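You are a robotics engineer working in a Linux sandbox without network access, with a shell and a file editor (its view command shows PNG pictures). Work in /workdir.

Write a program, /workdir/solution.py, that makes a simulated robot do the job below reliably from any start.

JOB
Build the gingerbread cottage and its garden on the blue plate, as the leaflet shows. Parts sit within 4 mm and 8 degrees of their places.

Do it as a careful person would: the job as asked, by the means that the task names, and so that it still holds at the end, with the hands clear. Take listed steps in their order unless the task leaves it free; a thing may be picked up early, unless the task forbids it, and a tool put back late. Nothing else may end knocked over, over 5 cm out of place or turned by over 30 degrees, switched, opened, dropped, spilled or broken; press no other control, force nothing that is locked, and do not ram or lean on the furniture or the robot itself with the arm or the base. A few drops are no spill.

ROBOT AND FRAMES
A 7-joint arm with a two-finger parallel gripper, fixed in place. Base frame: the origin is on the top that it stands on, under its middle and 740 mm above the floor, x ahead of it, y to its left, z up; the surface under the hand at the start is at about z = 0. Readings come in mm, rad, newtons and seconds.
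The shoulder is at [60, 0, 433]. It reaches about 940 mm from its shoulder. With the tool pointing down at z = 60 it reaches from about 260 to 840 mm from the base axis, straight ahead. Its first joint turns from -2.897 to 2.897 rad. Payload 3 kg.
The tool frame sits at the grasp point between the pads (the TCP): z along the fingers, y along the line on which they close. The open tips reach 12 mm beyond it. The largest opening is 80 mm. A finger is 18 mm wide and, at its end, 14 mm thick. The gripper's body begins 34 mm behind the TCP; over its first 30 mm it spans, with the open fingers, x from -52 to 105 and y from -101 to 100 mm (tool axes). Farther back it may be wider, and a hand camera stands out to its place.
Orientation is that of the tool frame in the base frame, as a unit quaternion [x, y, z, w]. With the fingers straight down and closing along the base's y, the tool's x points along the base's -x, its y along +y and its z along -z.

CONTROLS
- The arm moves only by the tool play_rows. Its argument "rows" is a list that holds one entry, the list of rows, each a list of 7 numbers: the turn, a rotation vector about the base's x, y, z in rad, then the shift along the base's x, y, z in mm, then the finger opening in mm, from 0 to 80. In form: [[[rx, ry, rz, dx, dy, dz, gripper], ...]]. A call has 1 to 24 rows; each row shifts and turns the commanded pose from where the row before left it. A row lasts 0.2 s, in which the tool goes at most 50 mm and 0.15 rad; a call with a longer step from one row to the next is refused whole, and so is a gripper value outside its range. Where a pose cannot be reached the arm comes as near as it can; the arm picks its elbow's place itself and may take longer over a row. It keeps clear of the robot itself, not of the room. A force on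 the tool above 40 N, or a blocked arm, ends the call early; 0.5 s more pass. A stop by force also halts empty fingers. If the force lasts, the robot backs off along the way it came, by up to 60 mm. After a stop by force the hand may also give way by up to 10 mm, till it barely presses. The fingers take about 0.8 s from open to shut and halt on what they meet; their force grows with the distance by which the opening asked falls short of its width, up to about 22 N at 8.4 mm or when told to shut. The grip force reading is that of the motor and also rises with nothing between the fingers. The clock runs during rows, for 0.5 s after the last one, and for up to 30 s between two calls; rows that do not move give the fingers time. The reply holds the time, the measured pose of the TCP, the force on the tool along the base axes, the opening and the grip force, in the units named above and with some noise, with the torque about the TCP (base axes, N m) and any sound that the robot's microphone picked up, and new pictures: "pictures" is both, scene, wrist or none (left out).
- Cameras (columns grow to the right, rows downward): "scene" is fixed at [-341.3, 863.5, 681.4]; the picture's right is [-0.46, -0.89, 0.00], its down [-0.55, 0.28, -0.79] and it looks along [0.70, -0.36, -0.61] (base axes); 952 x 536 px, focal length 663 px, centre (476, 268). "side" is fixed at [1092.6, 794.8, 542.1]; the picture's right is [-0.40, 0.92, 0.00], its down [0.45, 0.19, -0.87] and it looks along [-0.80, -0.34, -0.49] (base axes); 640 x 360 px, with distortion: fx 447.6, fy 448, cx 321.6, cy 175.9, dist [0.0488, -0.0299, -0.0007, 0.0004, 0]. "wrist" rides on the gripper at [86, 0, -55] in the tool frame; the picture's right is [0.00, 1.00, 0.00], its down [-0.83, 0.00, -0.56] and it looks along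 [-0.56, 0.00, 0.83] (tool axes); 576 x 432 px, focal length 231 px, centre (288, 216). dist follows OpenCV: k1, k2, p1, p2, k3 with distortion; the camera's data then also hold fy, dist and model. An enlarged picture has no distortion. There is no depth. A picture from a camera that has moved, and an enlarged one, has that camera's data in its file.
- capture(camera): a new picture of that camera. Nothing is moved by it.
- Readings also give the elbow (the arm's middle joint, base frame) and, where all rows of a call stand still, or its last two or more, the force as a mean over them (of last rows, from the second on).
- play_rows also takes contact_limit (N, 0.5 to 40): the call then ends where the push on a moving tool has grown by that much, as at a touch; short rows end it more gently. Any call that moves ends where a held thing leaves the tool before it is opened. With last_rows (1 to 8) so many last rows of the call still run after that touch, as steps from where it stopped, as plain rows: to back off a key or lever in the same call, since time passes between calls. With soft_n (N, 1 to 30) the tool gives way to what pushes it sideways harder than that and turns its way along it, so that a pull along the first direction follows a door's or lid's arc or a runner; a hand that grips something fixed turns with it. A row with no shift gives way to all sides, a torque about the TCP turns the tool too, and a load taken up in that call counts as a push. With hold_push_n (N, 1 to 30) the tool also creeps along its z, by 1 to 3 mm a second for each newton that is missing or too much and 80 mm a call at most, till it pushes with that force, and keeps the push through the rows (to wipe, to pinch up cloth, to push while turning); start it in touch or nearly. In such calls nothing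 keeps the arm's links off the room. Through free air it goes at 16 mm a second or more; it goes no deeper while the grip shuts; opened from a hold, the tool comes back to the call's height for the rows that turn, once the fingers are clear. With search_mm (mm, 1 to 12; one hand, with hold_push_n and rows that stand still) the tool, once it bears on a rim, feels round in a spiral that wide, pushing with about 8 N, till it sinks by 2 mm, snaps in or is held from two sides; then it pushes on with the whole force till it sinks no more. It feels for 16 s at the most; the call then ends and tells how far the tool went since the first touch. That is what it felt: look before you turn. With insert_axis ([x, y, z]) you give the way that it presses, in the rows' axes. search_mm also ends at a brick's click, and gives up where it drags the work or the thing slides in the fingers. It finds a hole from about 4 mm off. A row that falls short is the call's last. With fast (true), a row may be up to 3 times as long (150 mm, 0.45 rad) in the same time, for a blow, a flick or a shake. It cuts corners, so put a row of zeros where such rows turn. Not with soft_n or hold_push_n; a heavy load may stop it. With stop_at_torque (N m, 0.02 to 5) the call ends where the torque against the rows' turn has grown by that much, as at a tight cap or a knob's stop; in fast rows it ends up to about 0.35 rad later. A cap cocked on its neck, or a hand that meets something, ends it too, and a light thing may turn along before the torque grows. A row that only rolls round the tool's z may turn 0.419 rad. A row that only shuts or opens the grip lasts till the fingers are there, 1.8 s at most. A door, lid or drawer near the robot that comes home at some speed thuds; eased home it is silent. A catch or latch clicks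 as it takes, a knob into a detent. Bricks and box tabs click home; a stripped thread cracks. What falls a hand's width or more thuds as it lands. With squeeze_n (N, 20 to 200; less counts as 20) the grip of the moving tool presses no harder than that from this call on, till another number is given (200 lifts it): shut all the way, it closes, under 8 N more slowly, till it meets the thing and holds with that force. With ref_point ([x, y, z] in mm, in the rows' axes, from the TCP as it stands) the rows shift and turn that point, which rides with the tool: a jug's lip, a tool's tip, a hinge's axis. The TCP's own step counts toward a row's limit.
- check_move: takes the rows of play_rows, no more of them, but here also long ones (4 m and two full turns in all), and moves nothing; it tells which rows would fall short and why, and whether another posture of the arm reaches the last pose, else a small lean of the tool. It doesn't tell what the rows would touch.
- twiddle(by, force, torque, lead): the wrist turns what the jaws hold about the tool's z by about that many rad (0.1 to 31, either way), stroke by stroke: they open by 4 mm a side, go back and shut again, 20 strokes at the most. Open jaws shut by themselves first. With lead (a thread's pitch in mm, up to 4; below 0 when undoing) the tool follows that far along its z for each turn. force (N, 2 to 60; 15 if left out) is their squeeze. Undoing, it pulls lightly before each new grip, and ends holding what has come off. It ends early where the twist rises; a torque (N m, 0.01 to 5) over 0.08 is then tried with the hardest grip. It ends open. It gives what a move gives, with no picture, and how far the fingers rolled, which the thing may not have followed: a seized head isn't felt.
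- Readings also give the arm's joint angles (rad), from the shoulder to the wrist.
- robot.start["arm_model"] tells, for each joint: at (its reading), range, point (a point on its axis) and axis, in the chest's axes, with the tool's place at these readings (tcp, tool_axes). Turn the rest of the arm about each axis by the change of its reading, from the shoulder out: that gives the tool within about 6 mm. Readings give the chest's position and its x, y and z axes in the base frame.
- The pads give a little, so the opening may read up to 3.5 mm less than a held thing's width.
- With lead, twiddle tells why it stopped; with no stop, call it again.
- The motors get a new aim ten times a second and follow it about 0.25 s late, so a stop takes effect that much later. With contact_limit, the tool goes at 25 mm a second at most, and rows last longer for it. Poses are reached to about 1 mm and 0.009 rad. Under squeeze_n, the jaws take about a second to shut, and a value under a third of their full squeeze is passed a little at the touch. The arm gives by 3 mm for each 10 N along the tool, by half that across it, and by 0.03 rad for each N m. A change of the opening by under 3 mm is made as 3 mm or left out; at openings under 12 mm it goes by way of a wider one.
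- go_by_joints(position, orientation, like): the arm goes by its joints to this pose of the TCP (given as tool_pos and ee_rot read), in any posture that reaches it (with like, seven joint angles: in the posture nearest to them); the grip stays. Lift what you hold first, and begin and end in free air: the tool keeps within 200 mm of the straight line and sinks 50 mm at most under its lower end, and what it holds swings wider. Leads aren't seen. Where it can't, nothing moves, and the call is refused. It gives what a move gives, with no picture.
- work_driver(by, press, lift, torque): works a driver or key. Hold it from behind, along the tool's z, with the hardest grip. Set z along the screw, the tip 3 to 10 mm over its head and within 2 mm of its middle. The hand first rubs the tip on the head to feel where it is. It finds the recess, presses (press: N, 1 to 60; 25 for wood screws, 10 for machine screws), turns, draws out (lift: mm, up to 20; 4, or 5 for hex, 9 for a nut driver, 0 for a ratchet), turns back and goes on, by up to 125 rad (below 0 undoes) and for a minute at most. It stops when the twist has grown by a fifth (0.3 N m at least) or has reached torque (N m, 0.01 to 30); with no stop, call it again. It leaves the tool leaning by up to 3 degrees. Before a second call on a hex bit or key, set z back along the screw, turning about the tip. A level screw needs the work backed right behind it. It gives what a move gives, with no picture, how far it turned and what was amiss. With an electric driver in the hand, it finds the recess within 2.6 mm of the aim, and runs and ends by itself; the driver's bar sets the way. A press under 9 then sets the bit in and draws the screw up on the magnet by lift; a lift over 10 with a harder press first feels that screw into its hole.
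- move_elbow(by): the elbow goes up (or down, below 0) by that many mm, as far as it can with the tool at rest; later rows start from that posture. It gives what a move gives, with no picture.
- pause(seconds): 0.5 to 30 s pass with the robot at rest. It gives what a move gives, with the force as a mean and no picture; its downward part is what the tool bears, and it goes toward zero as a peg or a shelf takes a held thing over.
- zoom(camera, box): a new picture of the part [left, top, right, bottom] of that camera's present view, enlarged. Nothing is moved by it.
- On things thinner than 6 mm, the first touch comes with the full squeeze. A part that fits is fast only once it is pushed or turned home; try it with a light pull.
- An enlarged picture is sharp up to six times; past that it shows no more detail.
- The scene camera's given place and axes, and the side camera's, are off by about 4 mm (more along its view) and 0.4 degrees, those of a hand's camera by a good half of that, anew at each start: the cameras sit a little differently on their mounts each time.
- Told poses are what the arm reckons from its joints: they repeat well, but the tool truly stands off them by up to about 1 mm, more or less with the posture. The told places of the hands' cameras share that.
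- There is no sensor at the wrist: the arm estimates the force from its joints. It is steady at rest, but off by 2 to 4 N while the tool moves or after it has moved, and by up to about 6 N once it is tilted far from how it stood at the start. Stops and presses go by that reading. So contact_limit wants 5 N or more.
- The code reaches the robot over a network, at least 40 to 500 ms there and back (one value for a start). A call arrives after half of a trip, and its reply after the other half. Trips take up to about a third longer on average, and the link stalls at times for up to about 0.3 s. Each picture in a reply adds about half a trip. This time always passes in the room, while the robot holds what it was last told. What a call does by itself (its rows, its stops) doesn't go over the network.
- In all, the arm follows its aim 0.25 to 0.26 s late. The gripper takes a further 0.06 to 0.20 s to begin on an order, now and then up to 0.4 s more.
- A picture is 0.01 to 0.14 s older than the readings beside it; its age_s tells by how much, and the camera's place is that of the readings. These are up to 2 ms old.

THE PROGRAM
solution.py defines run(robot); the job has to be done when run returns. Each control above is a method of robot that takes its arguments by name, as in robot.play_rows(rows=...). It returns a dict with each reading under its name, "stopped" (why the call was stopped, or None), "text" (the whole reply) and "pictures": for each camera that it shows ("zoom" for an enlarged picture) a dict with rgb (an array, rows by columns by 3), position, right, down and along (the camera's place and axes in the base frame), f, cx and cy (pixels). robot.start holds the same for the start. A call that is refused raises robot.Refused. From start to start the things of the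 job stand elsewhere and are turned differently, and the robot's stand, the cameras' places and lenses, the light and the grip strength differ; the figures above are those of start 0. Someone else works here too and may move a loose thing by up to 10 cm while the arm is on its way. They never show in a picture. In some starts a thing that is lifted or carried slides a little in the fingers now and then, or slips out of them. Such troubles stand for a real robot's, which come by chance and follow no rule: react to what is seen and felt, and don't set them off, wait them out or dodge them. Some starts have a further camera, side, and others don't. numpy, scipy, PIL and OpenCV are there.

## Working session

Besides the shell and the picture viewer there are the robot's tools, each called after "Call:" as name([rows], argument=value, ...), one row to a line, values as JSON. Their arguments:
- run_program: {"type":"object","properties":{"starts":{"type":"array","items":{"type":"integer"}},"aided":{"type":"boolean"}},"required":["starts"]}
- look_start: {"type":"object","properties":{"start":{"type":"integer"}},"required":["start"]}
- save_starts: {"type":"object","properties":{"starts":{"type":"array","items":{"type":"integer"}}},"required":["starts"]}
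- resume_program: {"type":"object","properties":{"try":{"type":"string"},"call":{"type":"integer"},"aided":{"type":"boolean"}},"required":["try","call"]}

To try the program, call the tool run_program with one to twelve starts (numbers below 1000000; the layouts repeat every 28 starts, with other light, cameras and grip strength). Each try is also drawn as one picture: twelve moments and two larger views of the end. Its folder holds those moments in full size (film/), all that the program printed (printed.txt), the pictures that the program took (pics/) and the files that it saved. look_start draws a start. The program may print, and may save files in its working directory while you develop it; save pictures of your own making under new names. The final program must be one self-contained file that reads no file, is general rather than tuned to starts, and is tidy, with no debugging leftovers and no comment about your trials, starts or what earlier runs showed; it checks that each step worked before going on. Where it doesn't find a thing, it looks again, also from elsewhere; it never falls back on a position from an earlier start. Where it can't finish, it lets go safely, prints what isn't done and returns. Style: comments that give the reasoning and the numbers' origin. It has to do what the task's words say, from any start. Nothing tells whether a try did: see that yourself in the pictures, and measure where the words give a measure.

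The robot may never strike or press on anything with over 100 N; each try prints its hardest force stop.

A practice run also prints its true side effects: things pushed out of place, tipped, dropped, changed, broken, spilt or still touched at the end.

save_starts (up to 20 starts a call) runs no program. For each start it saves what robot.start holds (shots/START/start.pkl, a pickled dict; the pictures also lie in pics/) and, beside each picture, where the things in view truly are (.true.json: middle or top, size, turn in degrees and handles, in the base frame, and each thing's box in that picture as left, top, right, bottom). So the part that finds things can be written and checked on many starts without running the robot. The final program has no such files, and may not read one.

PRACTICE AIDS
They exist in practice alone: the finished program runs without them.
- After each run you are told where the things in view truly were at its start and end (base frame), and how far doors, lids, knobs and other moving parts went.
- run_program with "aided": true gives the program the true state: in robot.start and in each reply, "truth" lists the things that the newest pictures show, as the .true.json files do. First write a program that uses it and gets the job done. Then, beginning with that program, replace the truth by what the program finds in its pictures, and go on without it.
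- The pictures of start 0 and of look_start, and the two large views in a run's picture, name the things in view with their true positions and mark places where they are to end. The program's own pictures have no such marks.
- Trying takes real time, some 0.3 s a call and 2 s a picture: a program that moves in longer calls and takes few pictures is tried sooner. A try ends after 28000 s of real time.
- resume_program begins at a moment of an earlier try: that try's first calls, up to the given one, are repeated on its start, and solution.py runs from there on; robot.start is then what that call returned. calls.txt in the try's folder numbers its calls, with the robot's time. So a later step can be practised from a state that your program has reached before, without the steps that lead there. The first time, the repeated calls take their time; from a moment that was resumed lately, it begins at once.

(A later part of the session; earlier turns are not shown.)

```bash
cd /workdir && ls && wc -l src/*.py dev/*.py && cat src/p1_shapes.py
```

```text
dev
mk.py
pics
runs
shots
solution.py
src
start0
   281 src/p1_shapes.py
   216 src/p2_fit.py
   163 src/p3_arm.py
   225 src/p4_find.py
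   136 src/p5_plan.py
   309 src/p6_build.py
    22 dev/cal.py
    24 dev/col.py
    20 dev/col2.py
    14 dev/data.py
    23 dev/exp_frag.py
    25 dev/exp_grip.py
    35 dev/exp_ridge.py
    22 dev/exp_slip.py
    40 dev/explib.py
    13 dev/f2.py
    20 dev/f3.py
    10 dev/f4.py
    15 dev/f5.py
    25 dev/f6.py
    15 dev/f7.py
    34 dev/fitplate.py
   120 dev/harness.py
    20 dev/layout.py
    16 dev/logs.py
    98 dev/mfit.py
    11 dev/mont.py
    19 dev/ov.py
    22 dev/prog1.py
    22 dev/prog2.py
    32 dev/prog3.py
    34 dev/prog4.py
    10 dev/rack.py
    19 dev/rack2.py
    14 dev/rel.py
    18 dev/t.py
    19 dev/tcal.py
    24 dev/tfind.py
    25 dev/tools.py
    19 dev/tplan.py
    10 dev/tplate.py
  2239 total
"""Build the gingerbread cottage and its garden on the blue plate.

The kit's parts are known as solid models. They are found by colour, measured by fitting the
models' edges to pictures, and carried in the leaflet's order. Each part is measured again
before the grasp, in the fingers, and in its place. Units are mm, degrees, N and s.
"""
import functools
import itertools
from typing import NamedTuple

import cv2
import numpy as np
from numpy.linalg import inv, norm
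from scipy.spatial import ConvexHull
from scipy.spatial.transform import Rotation


# ---------------------------------------------------------------------------------------------
# Poses are 4 x 4 matrices.

def frame(rotation=np.eye(3), place=(0, 0, 0)):
    pose = np.eye(4)
    pose[:3, :3], pose[:3, 3] = rotation, place
    return pose


def shift(x, y, z):
    return frame(place=(x, y, z))


def turn(axis, degrees):
    return frame(Rotation.from_euler(axis, degrees, degrees=True).as_matrix())


def apply(pose, points):
    return np.asarray(points, float) @ pose[:3, :3].T + pose[:3, 3]


def twist(pose):
    """A pose as six numbers: the shift, then the rotation vector in degrees."""
    return np.r_[pose[:3, 3], Rotation.from_matrix(pose[:3, :3]).as_rotvec(degrees=True)]


def untwist(six):
    return frame(Rotation.from_rotvec(six[3:], degrees=True).as_matrix(), six[:3])


def heading(vector):
    return np.degrees(np.arctan2(vector[1], vector[0]))


def wrap(degrees):
    return (degrees + 180) % 360 - 180


def unit(vectors):
    return vectors / np.maximum(norm(vectors, axis=-1, keepdims=True), 1e-9)


# ---------------------------------------------------------------------------------------------
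# Shapes are unions of convex solids, each given by its colour and its corner points.

def box(x, y, z):
    return np.array(list(itertools.product(x, y, z)), float)


def slab(outline, y=(-4, 4)):
    """A prism over an outline in x and z. All the biscuits are 8 thick."""
    return np.array([(x, side, z) for x, z in outline for side in y], float)


def lathe(profile, x=0, y=0, sides=20):
    """A round solid about an upright axis, from (radius, height) pairs."""
    angles = np.arange(sides) * 2 * np.pi / sides
    return np.array([(x + r * np.cos(a), y + r * np.sin(a), z)
                     for r, z in profile for a in angles])


def both_sides(outline):
    return [outline, [(-x, z) for x, z in outline]]


class Shape:
    """Holds a model's bounding planes, points along its edges and points on its skin."""

    def __init__(self, solids, spacing=2.0):
        self.colours = [colour for colour, _ in solids]
        self.solids = [points for _, points in solids]
        self.corners = np.vstack(self.solids)
        self.middle = (self.corners.min(0) + self.corners.max(0)) / 2
        self.radius = norm(self.corners - self.middle, axis=1).max()
        hulls = [ConvexHull(points) for points in self.solids]
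        faces = [np.unique(hull.equations.round(4), axis=0) for hull in hulls]
        self.planes = np.vstack(faces)
        self.starts = np.cumsum([0] + [len(f) for f in faces[:-1]])
        edges = self._outside(np.vstack([self._edges(k, hull, spacing)
                                         for k, hull in enumerate(hulls)]))
        self.edge, self.tangent = edges[:, 1:4], edges[:, 4:7]
        self.face_a, self.face_b = edges[:, 7:10], edges[:, 10:13]
        self.edge_colour = np.array(self.colours)[edges[:, 0].astype(int)]
        skin = self._outside(np.vstack([self._skin(k, hull, spacing)
                                        for k, hull in enumerate(hulls)]))
        self.skin, self.normal = skin[:, 1:4], skin[:, 4:7]
        self.skin_colour = np.array(self.colours)[skin[:, 0].astype(int)]

    @staticmethod
    def _edges(index, hull, spacing):
        rows = []
        normals = hull.equations[:, :3]
        for i, corner in itertools.product(range(len(normals)), range(3)):
            j = hull.neighbors[i, corner]
            if j > i and normals[i] @ normals[j] < 0.9999:
                a, b = hull.points[np.delete(hull.simplices[i], corner)]
                count = max(1, int(norm(b - a) / spacing))
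                rows += [[index, *(a + (b - a) * (k + 0.5) / count), *unit(b - a),
                          *normals[i], *normals[j]] for k in range(count)]
        return np.array(rows)

    @staticmethod
    def _skin(index, hull, spacing):
        random = np.random.default_rng(index)
        triangles = hull.points[hull.simplices]
        sides = triangles[:, 1:] - triangles[:, :1]
        area = norm(np.cross(sides[:, 0], sides[:, 1]), axis=1) / 2
        count = int(area.sum() / (2 * spacing ** 2)) + 1
        chosen = random.choice(len(area), count, p=area / area.sum())
        points = (random.dirichlet((1, 1, 1), count)[:, :, None] * triangles[chosen]).sum(1)
        return np.c_[np.full(count, index), points, hull.equations[chosen, :3]]

    def _outside(self, rows):
        """Drops the points that lie on a seam or inside another solid of this shape."""
        depth = self.distances(rows[:, 1:4])
        depth[np.arange(len(rows)), rows[:, 0].astype(int)] = 1
        return rows[depth.min(1) > 0.05]

    def distances(self, points):
        """From each point to each solid: negative inside, and never too large outside."""
        heights = points @ self.planes[:, :3].T + self.planes[:, 3]
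        return np.maximum.reduceat(heights, self.starts, axis=1)

    def lines(self, eye):
        """How surely each edge point shows a line to this eye: 1 on a rim, 0.4 on a crease."""
        to_eye = unit(eye - self.edge)
        a, b = (self.face_a * to_eye).sum(1), (self.face_b * to_eye).sum(1)
        # Faces that meet at under 45 degrees show no line, and faces seen edge-on a double one.
        crease = ((self.face_a * self.face_b).sum(1) < 0.7) & (np.minimum(a, b) > 0.15)
        return np.where(a * b < 0, 1.0, 0.4 * crease)

    def hides(self, points, eye, margin=-0.1):
        """Which points are behind this shape, grown by margin, as seen from eye."""
        hidden = np.zeros(len(points), bool)
        rays = unit(eye - points)
        near = norm(np.cross(self.middle - points, rays), axis=1) < self.radius + margin + 1
        if near.any():
            planes = self.planes.astype(np.float32)
            heights = points[near].astype(np.float32) @ planes[:, :3].T + (planes[:, 3] - margin)
            slopes = rays[near].astype(np.float32) @ planes[:, :3].T + 1e-9
            crossing = -heights / slopes
            enter = np.maximum.reduceat(np.where(slopes < 0, crossing, 0), self.starts, axis=1)
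            leave = np.minimum.reduceat(np.where(slopes > 0, crossing, 1e9), self.starts, axis=1)
            before_eye = enter < norm(eye - points[near], axis=1)[:, None]
            hidden[near] = ((leave > enter + 0.2) & (leave > 0.8) & before_eye).any(1)
        return hidden


# ---------------------------------------------------------------------------------------------
# The kit, as measured in enlarged pictures. A part's origin is the middle of its foot. The
# plate's origin is the middle of its top, with x to the right and y to the back in the leaflet.

PLATE_HALF, PLATE_THICKNESS, RACK_THICKNESS = (133.8, 112.1), 8, 5
GABLE_Y = (59, -27)                   # back and front slot
WALL_X, HOUSE_Y = 44, 16
DOOR_AT, CHIMNEY_AT, PEG_AT = (0, -41), (30, 92), (98, -40)
TREES_AT = ((100, 50), (-100, 40))
POSTS_AT = ((-75, -93), (-30, -93), (30, -93), (75, -93))
EAVE = (60.5, 65)                     # x and z of the corner between a gable's slope and its stop
ROOF_LEAN = 50                        # of a laid roof panel, from upright
NOTCH_Z, RIDGE_HEIGHT, RIDGE_PEG_PITCH, STEM_HEIGHT = 96, 20, 36, 22


def rails(x, y, across, half_gap, half_length):
    """Two rails, 12 high, with a lead-in on the sides that face each other."""
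    profile = [(half_gap + out, z) for out, z in [(0, 0), (4.8, 0), (4.8, 12), (2, 12), (0, 9)]]
    axes = [0, 1, 2] if across == "x" else [1, 0, 2]
    return [slab(outline, (-half_length, half_length))[:, axes] + (x, y, 0)
            for outline in both_sides(profile)]


def plate_solids():
    icing = [lathe([(11.2, 0), (11.2, 12)], *at) for at in POSTS_AT]
    for y in GABLE_Y:
        icing += rails(0, y, "y", 4.8, 31.8) + rails(0, y, "x", 52.8, 9.5)
    for x in (-WALL_X, WALL_X):
        icing += rails(x, HOUSE_Y, "x", 4.8, 28)
    for at, half_x, half_y in [(DOOR_AT, 15.8, 4.8), (CHIMNEY_AT, 10.8, 10.8),
                               (TREES_AT[0], 11.8, 4.8), (TREES_AT[1], 11.8, 4.8)]:
        icing += rails(*at, "y", half_y, half_x) + rails(*at, "x", half_x, half_y + 4.8)
    return ([("blue", box(*np.outer(PLATE_HALF, (-1, 1)), (-PLATE_THICKNESS, 0))),
             ("wood", lathe([(3, 0), (3, 30.5), (2, 32)], *PEG_AT, 12))]
            + [("orange", lathe([(8.1, 0), (8.1, 0.3)], 0, y)) for y in (-63, -82, -101)]
            + [("white", solid) for solid in icing])


def rack_solids():
    return ([("wood", box((-62, 62), (-90, 90), (0, RACK_THICKNESS)))]
            + [("wood", rail + (0, 0, RACK_THICKNESS))
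               for y in (-75, -25, 25, 75) for rail in rails(0, y, "y", 4.8, 50)])


def window(x, z, half):
    return "window", box((x - half, x + half), (-5, 5), (z - half, z + half))


def gable_solids():
    outlines = [[(-52, 0), (52, 0), (52, 47), (-52, 47)],
                [(-52, 47), (52, 47), (52, 72.2), (23.7, 96), (-23.7, 96), (-52, 72.2)]]
    for outline in ([(7, 96), (23.7, 96), (9.4, 108), (8.4, 108), (7, 105)],
                    [(52, 47), (66.2, 60.9), EAVE, (52, 72.2)],
                    [EAVE, (66.2, 60.9), (72, 66.6), (66.1, 71.6)]):
        outlines += both_sides(outline)
    return ([("ginger", slab(outline)) for outline in outlines]
            + [window(0, 71.5, 10), window(-29, 33.5, 8), window(29, 33.5, 8)])


def tree_solids():
    tiers = [(11, 0, 11, 18), (24, 18, 10, 41), (18, 41, 6.5, 61), (12, 61, 0.6, 80)]
    return [("green", slab([(-a, low), (a, low), (b, high), (-b, high)]))
            for a, low, b, high in tiers]


def door_solids():
    arch = [(15 * np.cos(a), 36 + 15 * np.sin(a)) for a in np.linspace(0, np.pi, 11)]
    return [("red", slab([(-15, 0), (15, 0)] + arch))]


def ridge_solids():
    return ([("pink", box((-50.3, 50.3), (-6, 6), (0, RIDGE_HEIGHT)))]
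            + [("white", box((50.3 * s, 57.8 * s), (-9, 9), (0, RIDGE_HEIGHT))) for s in (-1, 1)]
            + [("wood", lathe([(2.4, RIDGE_HEIGHT), (2.4, 28), (1.5, 29)], k * RIDGE_PEG_PITCH, 0, 8))
               for k in (-1, 0, 1)])


def post_solids():
    bands = [0, 2, 6, 11.5, 15.5, 21, 25, 30.5, 34.5, 40]
    return [(("white", "red")[k % 2], lathe([(6, low), (6, high)], sides=16))
            for k, (low, high) in enumerate(zip(bands, bands[1:]))]


PLATE = Shape(plate_solids(), 3.0)
SHAPES = {
    "plate": PLATE,
    "rack": Shape(rack_solids(), 3.0),
    "gable": Shape(gable_solids()),
    "wall": Shape([("ginger", box((-38.3, 38.3), (-4, 4), (0, 66))),
                   window(-17, 37, 10), window(17, 37, 10)]),
    "roof panel": Shape([("brown", box((-60, 60), (-4, 4), (0, 58)))]),
    "ridge": Shape(ridge_solids(), 1.5),
    "gumdrop": Shape([("orange", lathe([(9, 0), (9, 9), (8, 15), (4, 18)]))], 1.0),
    "chimney": Shape([("fudge", box((-10, 10), (-10, 10), (0, 120))),
                      ("white", box((-12, 12), (-12, 12), (120, 126)))]),
    "door": Shape(door_solids(), 1.5),
    "tree": Shape(tree_solids(), 1.5),
    "post": Shape(post_solids(), 1.0),
    "stem": Shape([("cream", lathe([(10, 0), (10, STEM_HEIGHT)]))], 1.0),
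    "cap": Shape([("red", lathe([(18, 0), (18, 10), (14.5, 17), (6.5, 21)], sides=24))], 1.5),
}

# The hand in the tool frame, measured in side views. A finger is given with its pad's face
# at y = 0. The pads have a V-groove along z and one along x, which cross 3 beyond the TCP.
PAD_OUTLINE = [(-9, -6), (9, -6), (9, 8), (5, 12), (-5, 12), (-9, 8)]
FINGER = Shape([("black", slab(PAD_OUTLINE, (0, 9.5))), ("white", slab(PAD_OUTLINE, (9.5, 14.3))),
                ("white", np.vstack([box((-9, 9), (8, 15.5), [-6]), box((-9, 9), (17, 26), [-22])])),
                ("white", box((-10.5, 10.5), (12, 26), (-37, -22)))], 1.0)
HAND = Shape([("white", box((-20, 20), (-102, 102), (-115, -35))),            # body
              ("black", box((-53, -30), (-17, 17), (-82, -37))),              # box behind it
              ("black", slab([(79, -66), (97, -43), (108, -62), (91, -86)], (-14, 14))),  # camera
              ("black", slab([(28, -85), (28, -101), (86, -80), (80, -66)], (-6, 6))),    # its arm
              ("white", lathe([(48, -260), (48, -100)], sides=12))], 5.0)     # wrist
# The slab that the robot is bolted to and the pole on it, in the base frame.
STAND = Shape([("black", box((-205, 150), (-135, 215), (70, 100))),
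               ("black", lathe([(25, 100), (25, 400)], -160, 165, 8))], 8.0)
```

```bash
cd /workdir && cat src/p2_fit.py src/p3_arm.py
```

```text
# ---------------------------------------------------------------------------------------------
# Measuring: uncertain poses are adjusted till the models' edges lie on the pictures' edges.

class Pose:
    """An uncertain pose: a guess and its spread along and about its own axes (0 = fixed)."""

    def __init__(self, guess, spread=(0,) * 6):
        self.value, self.guess = guess.copy(), guess.copy()
        self.spread = np.array(spread, float)

    def loosen(self, *spread):
        """Takes the present value as the guess for the next measurement."""
        self.guess, self.spread = self.value.copy(), np.array(spread, float)
        return self


def product(chain):
    pose = np.eye(4)
    for link in chain:
        pose = pose @ link.value
    return pose


class Body:
    """A shape at the end of a chain of poses that begins at the robot's base."""

    def __init__(self, shape, *chain):
        self.shape, self.chain = shape, list(chain)

    @property
    def pose(self):
        return product(self.chain)

    def hides(self, points, eye, margin=-0.1):
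        back = inv(self.pose)
        return self.shape.hides(apply(back, points), apply(back, eye), margin)


class Part(Body):
    def __init__(self, kind, *chain):
        super().__init__(SHAPES[kind], *chain)
        self.kind = kind


class View:
    """A picture, its camera's chain of poses, and the hand as it stood at that moment."""

    def __init__(self, picture, camera, tool, opening):
        self.rgb = cv2.GaussianBlur(picture["rgb"].astype(np.float32), (0, 0), 0.8)
        self.f, self.centre = picture["f"], np.array([picture["cx"], picture["cy"]])
        self.size = np.array(self.rgb.shape[1::-1])
        self.camera, self.tool = camera, tool
        self.fingers = [Body(FINGER, tool, Pose(turn("z", a) @ shift(0, opening / 2, 0)))
                        for a in (0, 180)]
        self.hand = self.fingers + [Body(HAND, tool)] * (tool not in camera)

    @property
    def eye(self):
        return product(self.camera)[:3, 3]

    def project(self, points):
        local = apply(inv(product(self.camera)), points)
        depth = np.maximum(local[..., 2], 1)
        return local[..., :2] / depth[..., None] * self.f + self.centre, depth

    def shows(self, points, blockers):
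        """Which points are in the picture and behind neither the hand nor a blocker."""
        pixels, depth = self.project(points)
        shown = (depth > 20) & (pixels > 4).all(1) & (pixels < self.size - 4).all(1)
        for body, margin in [(b, -0.1) for b in blockers] + [(b, 0.0) for b in self.hand]:
            shown[shown] = ~body.hides(points[shown], self.eye, margin)
        return shown

    def sample(self, pixels, image=None):
        """The image at an array of pixel places with two leading axes."""
        pixels = (pixels - 0.5).astype(np.float32)
        return cv2.remap(self.rgb if image is None else image, pixels[..., 0], pixels[..., 1],
                         cv2.INTER_LINEAR, borderMode=cv2.BORDER_REPLICATE)


class Outline:
    """The edges of one body that one view shows, with the picture's contrast across them."""

    STEP = 0.5  # px between the contrast's samples

    def __init__(self, view, body, blockers):
        shape, pose = body.shape, body.pose
        trust = shape.lines(apply(inv(pose), view.eye))
        chosen = np.flatnonzero(trust)
        chosen = chosen[view.shows(apply(pose, shape.edge[chosen]), {body, *blockers})]
        self.view, self.body, self.chosen, self.trust = view, body, chosen, trust[chosen]

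    def look(self, reach):
        """Samples the contrast up to reach mm to either side of where the edges now fall."""
        view, pose = self.view, self.body.pose
        self.points = apply(pose, self.body.shape.edge[self.chosen])
        pixels, depth = view.project(self.points)
        ahead = self.points + 0.1 * self.body.shape.tangent[self.chosen] @ pose[:3, :3].T
        along = unit(view.project(ahead)[0] - pixels)
        across = along[:, ::-1] * (-1, 1)
        self.scale = view.f / np.median(depth)
        self.reach = max(reach * self.scale, 2.0)
        count = int(self.reach / self.STEP) + 2
        offsets = np.arange(-count - 2, count + 3) * self.STEP
        line = pixels[:, None] + offsets[:, None] * across[:, None]
        strip = sum(view.sample(line + k * along[:, None]) for k in (-2, 0, 2)) / 3
        # Dividing by the brightness's root lets edges in the shade count like lit ones.
        self.contrast = (norm(strip[:, 4:] - strip[:, :-4], axis=2)
                         / np.sqrt(strip[:, 2:-2].max(2) / 128 + 0.15))
        self.offsets = offsets[2:-2]
        sideways = (across * (pixels - view.centre)).sum(1) / view.f
        self.gradient = (np.c_[across, -sideways] * (view.f / depth)[:, None]
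                         @ product(view.camera)[:3, :3].T)

    def slopes(self, link):
        """How many px each edge point moves across its edge for each of the link's six axes."""
        total = np.zeros((len(self.points), 6))
        for chain, sign in ((self.body.chain, 1), (self.view.camera, -1)):
            if link in chain:
                pose = product(chain[:chain.index(link) + 1])
                gradient = self.gradient @ pose[:3, :3]
                lever = np.cross(apply(inv(pose), self.points), gradient) * np.pi / 180
                total += sign * np.c_[gradient, lever]
        return total

    def peaks(self):
        """The offset in px of the likeliest edge near each point, and its contrast."""
        left, middle, right = self.contrast[:, :-2], self.contrast[:, 1:-1], self.contrast[:, 2:]
        offsets = self.offsets[1:-1]
        merit = (np.minimum(middle, 50) * (middle >= left) * (middle > right)
                 * np.exp(-(offsets / self.reach) ** 2))
        best = (np.arange(len(merit)), merit.argmax(1))
        bend = np.minimum(left[best] - 2 * middle[best] + right[best], -1e-6)
        fine = np.clip((left[best] - right[best]) / (2 * bend), -1, 1) * self.STEP
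        return offsets[best[1]] + fine, middle[best] * (merit[best] > 0)


def outlines(sights, blockers):
    found = [Outline(view, body, blockers) for view, body in sights]
    return [outline for outline in found if len(outline.chosen) >= 5]


def hunt(sights, link, reach, blockers=()):
    """Moves one link to where most edges match, out of many trials within twice its spread."""
    lines = outlines(sights, blockers)
    if not lines:
        return
    random = np.random.default_rng(0)
    for line in lines:
        line.look(reach)
    slopes = [line.slopes(link) for line in lines]
    seeds = np.zeros((1, 6))
    for size in (2.0, 0.5, 0.15):
        trials = np.vstack([seeds, seeds[random.integers(len(seeds), size=2500)]
                            + random.uniform(-size, size, (2500, 6)) * link.spread])
        score = np.zeros(len(trials))
        for line, slope in zip(lines, slopes):
            some = slice(None, None, len(slope) // 250 + 1)
            merit = (line.contrast / (line.contrast + 20))[some].astype(np.float32)
            blur = max(1.0, size * reach * line.scale / line.STEP / 30)
            merit = cv2.GaussianBlur(merit, (2 * int(3 * blur) + 1, 1), blur)
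            merit = (merit - merit.mean(1, keepdims=True)) * line.trust[some, None]
            column = np.rint((trials @ slope[some].T - line.offsets[0]) / line.STEP).astype(int)
            column = np.clip(column, 0, len(line.offsets) - 1)
            score += merit[np.arange(len(merit)), column].sum(1) * some.step
        seeds = trials[np.argsort(-score)[:12]]
    link.value = link.value @ untwist(seeds[0])


def adjust(sights, links, reaches=(2.5, 2, 1.5, 1.2, 1, 1), blockers=()):
    """Least squares over the links, with edges sought within each reach (mm) in turn.

    Sights are (view, body) pairs. Returns the share of the edges that were found in place,
    and leaves each link's remaining uncertainty in its attribute doubt.
    """
    spread = np.concatenate([link.spread for link in links])
    free = spread > 0
    lines, stiffness = [], np.diag(spread[free] ** -2)
    for number, reach in enumerate(reaches):
        if number % 3 == 0:
            lines = outlines(sights, blockers)
        drift = np.concatenate([twist(inv(link.guess) @ link.value) for link in links])
        stiffness = np.diag(spread[free] ** -2)
        pull = -stiffness @ drift[free]
        for line in lines:
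            line.look(reach)
            offset, contrast = line.peaks()
            # An edge is good to 0.3 mm and 0.5 px; its errors run alike over some four points.
            weight = (line.trust * np.clip((contrast - 6) / 20, 0, 1)
                      / (1 + (offset / (0.4 * line.reach)) ** 2) ** 2
                      / (4 * (0.25 + (0.3 * line.scale) ** 2)))
            slopes = np.hstack([line.slopes(link) for link in links])[:, free]
            stiffness += slopes.T @ (slopes * weight[:, None])
            pull += slopes.T @ (weight * offset)
        step = np.zeros(len(spread))
        step[free] = np.linalg.solve(stiffness, pull)
        for link, six in zip(links, step.reshape(-1, 6)):
            link.value = link.value @ untwist(six)
    doubt = np.zeros(len(spread))
    doubt[free] = np.sqrt(np.diag(inv(stiffness)))
    for link, six in zip(links, doubt.reshape(-1, 6)):
        link.doubt = six
    return support(lines)


def support(lines):
    """The share of the edge points that have a clear edge within 0.7 mm or 1.2 px."""
    found = total = 0.0
    for line in lines:
        line.look(1.5)
        offset, contrast = line.peaks()
        found += line.trust[(np.abs(offset) < max(0.7 * line.scale, 1.2)) & (contrast > 9)].sum()
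        total += line.trust.sum()
    return found / total if total > 10 else 0.0


# ---------------------------------------------------------------------------------------------
# The arm and its cameras.

DOWN = frame(np.diag([-1.0, 1.0, -1.0]))  # fingers down, closing along the base's y
# The wrist camera in the tool frame as built; how it sits today is calibrated at the start.
MOUNT = frame(turn("y", -34.19)[:3, :3] @ turn("z", 90)[:3, :3], (85.7, 0, -55.4))
# From the arm's model: the wrist joint lies 207 behind the TCP and 88 beside the tool's axis,
# and can be 200 to 719 from the shoulder. The last joint turns 164 degrees off its middle.
WRIST_BACK, WRIST_ASIDE, FULL_FOLD, FULL_STRETCH, FULL_ROLL = 207, 88, 200, 719, 164


def yaw_and_lean(pose):
    """Splits the tool's orientation into a yaw and, in the yawed axes, a lean off the vertical."""
    axis = np.cross((0, 0, -1), pose[:3, 2])
    lean = unit(axis) * np.degrees(np.arccos(np.clip(-pose[2, 2], -1, 1)))
    yaw = heading(Rotation.from_rotvec(-lean, degrees=True).apply(pose[:3, 1])) - 90
    return yaw, apply(turn("z", -yaw), lean)


def sweep(start, end, parts, laps=0):
    """Poses at these parts of a straight line. An upright load stays upright on the way."""
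    (yaw_a, lean_a), (yaw_b, lean_b) = yaw_and_lean(start), yaw_and_lean(end)
    spin = wrap(yaw_b - yaw_a) + 360 * laps
    return [shift(*(start[:3, 3] + (end[:3, 3] - start[:3, 3]) * part))
            @ turn("z", yaw_a + spin * part)
            @ untwist(np.r_[0, 0, 0, lean_a + (lean_b - lean_a) * part]) @ DOWN for part in parts]


def row(start, end, opening):
    spin = Rotation.from_matrix(end[:3, :3] @ start[:3, :3].T).as_rotvec()
    return [float(v) for v in (*spin, *(end[:3, 3] - start[:3, 3]), opening)]


def camera_pose(picture):
    axes = np.array([picture["right"], picture["down"], picture["along"]]).T
    return frame(Rotation.from_matrix(axes).as_matrix(), picture["position"])


def viewpoint(target, yaw, height, slant=0.3, lean=0):
    """The tool pose that has the camera this high over target, set back by slant times that."""
    pose = turn("z", yaw) @ DOWN @ turn("y", lean)
    camera = target + height * (np.array([0, 0, 1]) + slant * apply(turn("z", yaw), (-1, 0, 0)))
    pose[:3, 3] = camera - pose[:3, :3] @ MOUNT[:3, 3]
    return pose


class Arm:
    def __init__(self, robot):
        self.robot = robot
        self.note(robot.start)
        self.opening = 80.0
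        self.lenses = robot.start["pictures"]
        self.shoulder = np.add(robot.start["chest position"], robot.start["arm_model"]["point"][1])
        # Spreads are the task's figures for how far the cameras sit off their told places.
        self.mount = Pose(MOUNT, (2, 2, 3, 0.3, 0.3, 0.3))
        self.scene = Pose(camera_pose(self.lenses["scene"]), (4, 4, 8, 0.4, 0.4, 0.4))
        # The wrist camera's told place has a constant offset in the base frame.
        told = camera_pose(self.lenses["wrist"]) @ inv(MOUNT)
        self.told_offset = told[:3, 3] - self.pose[:3, 3]

    def note(self, reply):
        self.pose = frame(Rotation.from_quat(reply["ee_rot"]).as_matrix(), reply["tool_pos"])
        self.width, self.force, self.stopped = reply["width"], reply["grasp_force"], reply["stopped"]

    def bearing(self, point):
        return heading(point - self.shoulder)

    def posture(self, pose):
        """The wrist's distance from the shoulder and the last joint's angle off its middle."""
        x, z = pose[:3, 0], pose[:3, 2]
        line = pose[:3, 3] - WRIST_BACK * z - self.shoulder
        aside = line - (line @ z) * z
        roll = np.degrees(np.arctan2(np.cross(aside, x) @ z, -aside @ x))
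        return np.hypot(line @ z, norm(aside) - WRIST_ASIDE), wrap(roll - 45)

    def path(self, start, end, speed, pace=0.13):
        """Poses up to speed mm and pace rad apart, turning the way that the last joint allows."""
        fine = np.linspace(0, 1, 17)
        rolls = np.array([self.posture(pose)[1] for pose in sweep(start, end, fine)])
        laps = 0
        if norm(twist(inv(start) @ end)[3:]) > 45:
            laps = round((rolls[-1] - rolls[0] - wrap(np.diff(rolls)).sum()) / 360)
        poses = sweep(start, end, fine, laps)
        angle = 16 * max(norm(row(a, b, 0)[:3]) for a, b in zip(poses, poses[1:]))
        count = int(max(norm(end[:3, 3] - start[:3, 3]) / speed, angle / pace)) + 1
        steps = np.arange(1.0, count + 1)
        if count > 1 and 10 < speed <= 50:  # ease in and out
            steps = np.r_[1 / 3, steps[:-1], count - 1 / 3, count]
        return sweep(start, end, steps / count, laps)

    def rows(self, waypoints, speed, pace=0.13):
        poses = [self.pose]
        for end in waypoints:
            poses += self.path(poses[-1], end, speed, pace)
        return [row(a, b, self.opening) for a, b in zip(poses, poses[1:])]

    def play(self, rows, **options):
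        """Returns why the rows were stopped, or None."""
        self.note(self.robot.play_rows(rows=[rows], **options))
        return self.stopped

    def reaches(self, *waypoints):
        """Asks the robot whether it could go through the waypoints."""
        rows = self.rows(waypoints, 400, 1.0)[:24]
        try:
            return "would fall short" not in self.robot.check_move(rows=[rows])["text"]
        except self.robot.Refused:  # the way is too long or turns too much
            return False

    def move(self, pose, speed=45, **options):
        """Goes to the pose at up to speed mm a row. Returns why it stopped, or None."""
        rows = self.rows([pose], speed)
        for first in range(0, len(rows), 24):
            if self.play(rows[first:first + 24], **options):
                return self.stopped
        return None

    def grip(self, opening, squeeze=200):
        self.opening = float(min(opening, 80))
        self.play([[0.0] * 6 + [self.opening]] * 2, squeeze_n=squeeze)

    def pinch(self, width):
        """Closes on a fragile thing with 1 to 4 N, well under the 7 N that dent soft food.

        The force is about 2.6 N for each mm that the jaws aim under the width, but they land
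        only to about 0.6 mm. A change of just under 3 mm is made as exactly 3 mm, though. So
        they first land beside the thing, and take that step if it ends 0.4 to 1.4 mm inside it.
        That step is not to be had under 12 mm, where they simply try till the force is right.
        """
        for attempt in range(40):
            aim = width - 0.3 * (attempt // 12)
            self.grip(aim + 6 + attempt * 0.7 % 2)
            if aim > 11:
                self.grip(aim + 2.2 + 0.25 * (attempt % 3))
                if self.width < aim + 1.6:
                    continue
                self.grip(max(self.width - 2.1, aim - 0.4))
            else:
                self.grip(width - 0.4)
            if self.force >= (1.5 if attempt < 20 else 1.0):
                return

    def look(self, camera, points=None, margin=8):
        """A view that is enlarged on the points as far as they allow, or the whole picture."""
        lens, tool = self.lenses[camera], Pose(self.pose)
        chain = [tool, self.mount] if camera == "wrist" else [self.scene]
        size = np.array(lens["rgb"].shape[1::-1])
        low, high = np.zeros(2), size
        if points is not None:
            pixels, depth = View(lens, chain, tool, self.width).project(points)
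            pad = margin * lens["f"] / np.median(depth)
            low, high = np.clip([pixels.min(0) - pad, pixels.max(0) + pad], 0, size)
        half = size / 2 * np.clip(((high - low) / size).max(), 1 / 6, 1)
        middle = np.clip((low + high) / 2, half, size - half)
        corners = [int(v) for v in np.rint(np.r_[middle - half, middle + half])]
        picture = self.robot.zoom(camera=camera, box=corners)["pictures"]["zoom"]
        if camera == "wrist":
            # The camera's data are finer and fresher than the last reading of the tool's pose.
            self.pose = shift(*-self.told_offset) @ camera_pose(picture) @ inv(MOUNT)
            tool.value = tool.guess = self.pose
        return View(picture, chain, tool, self.width)
```

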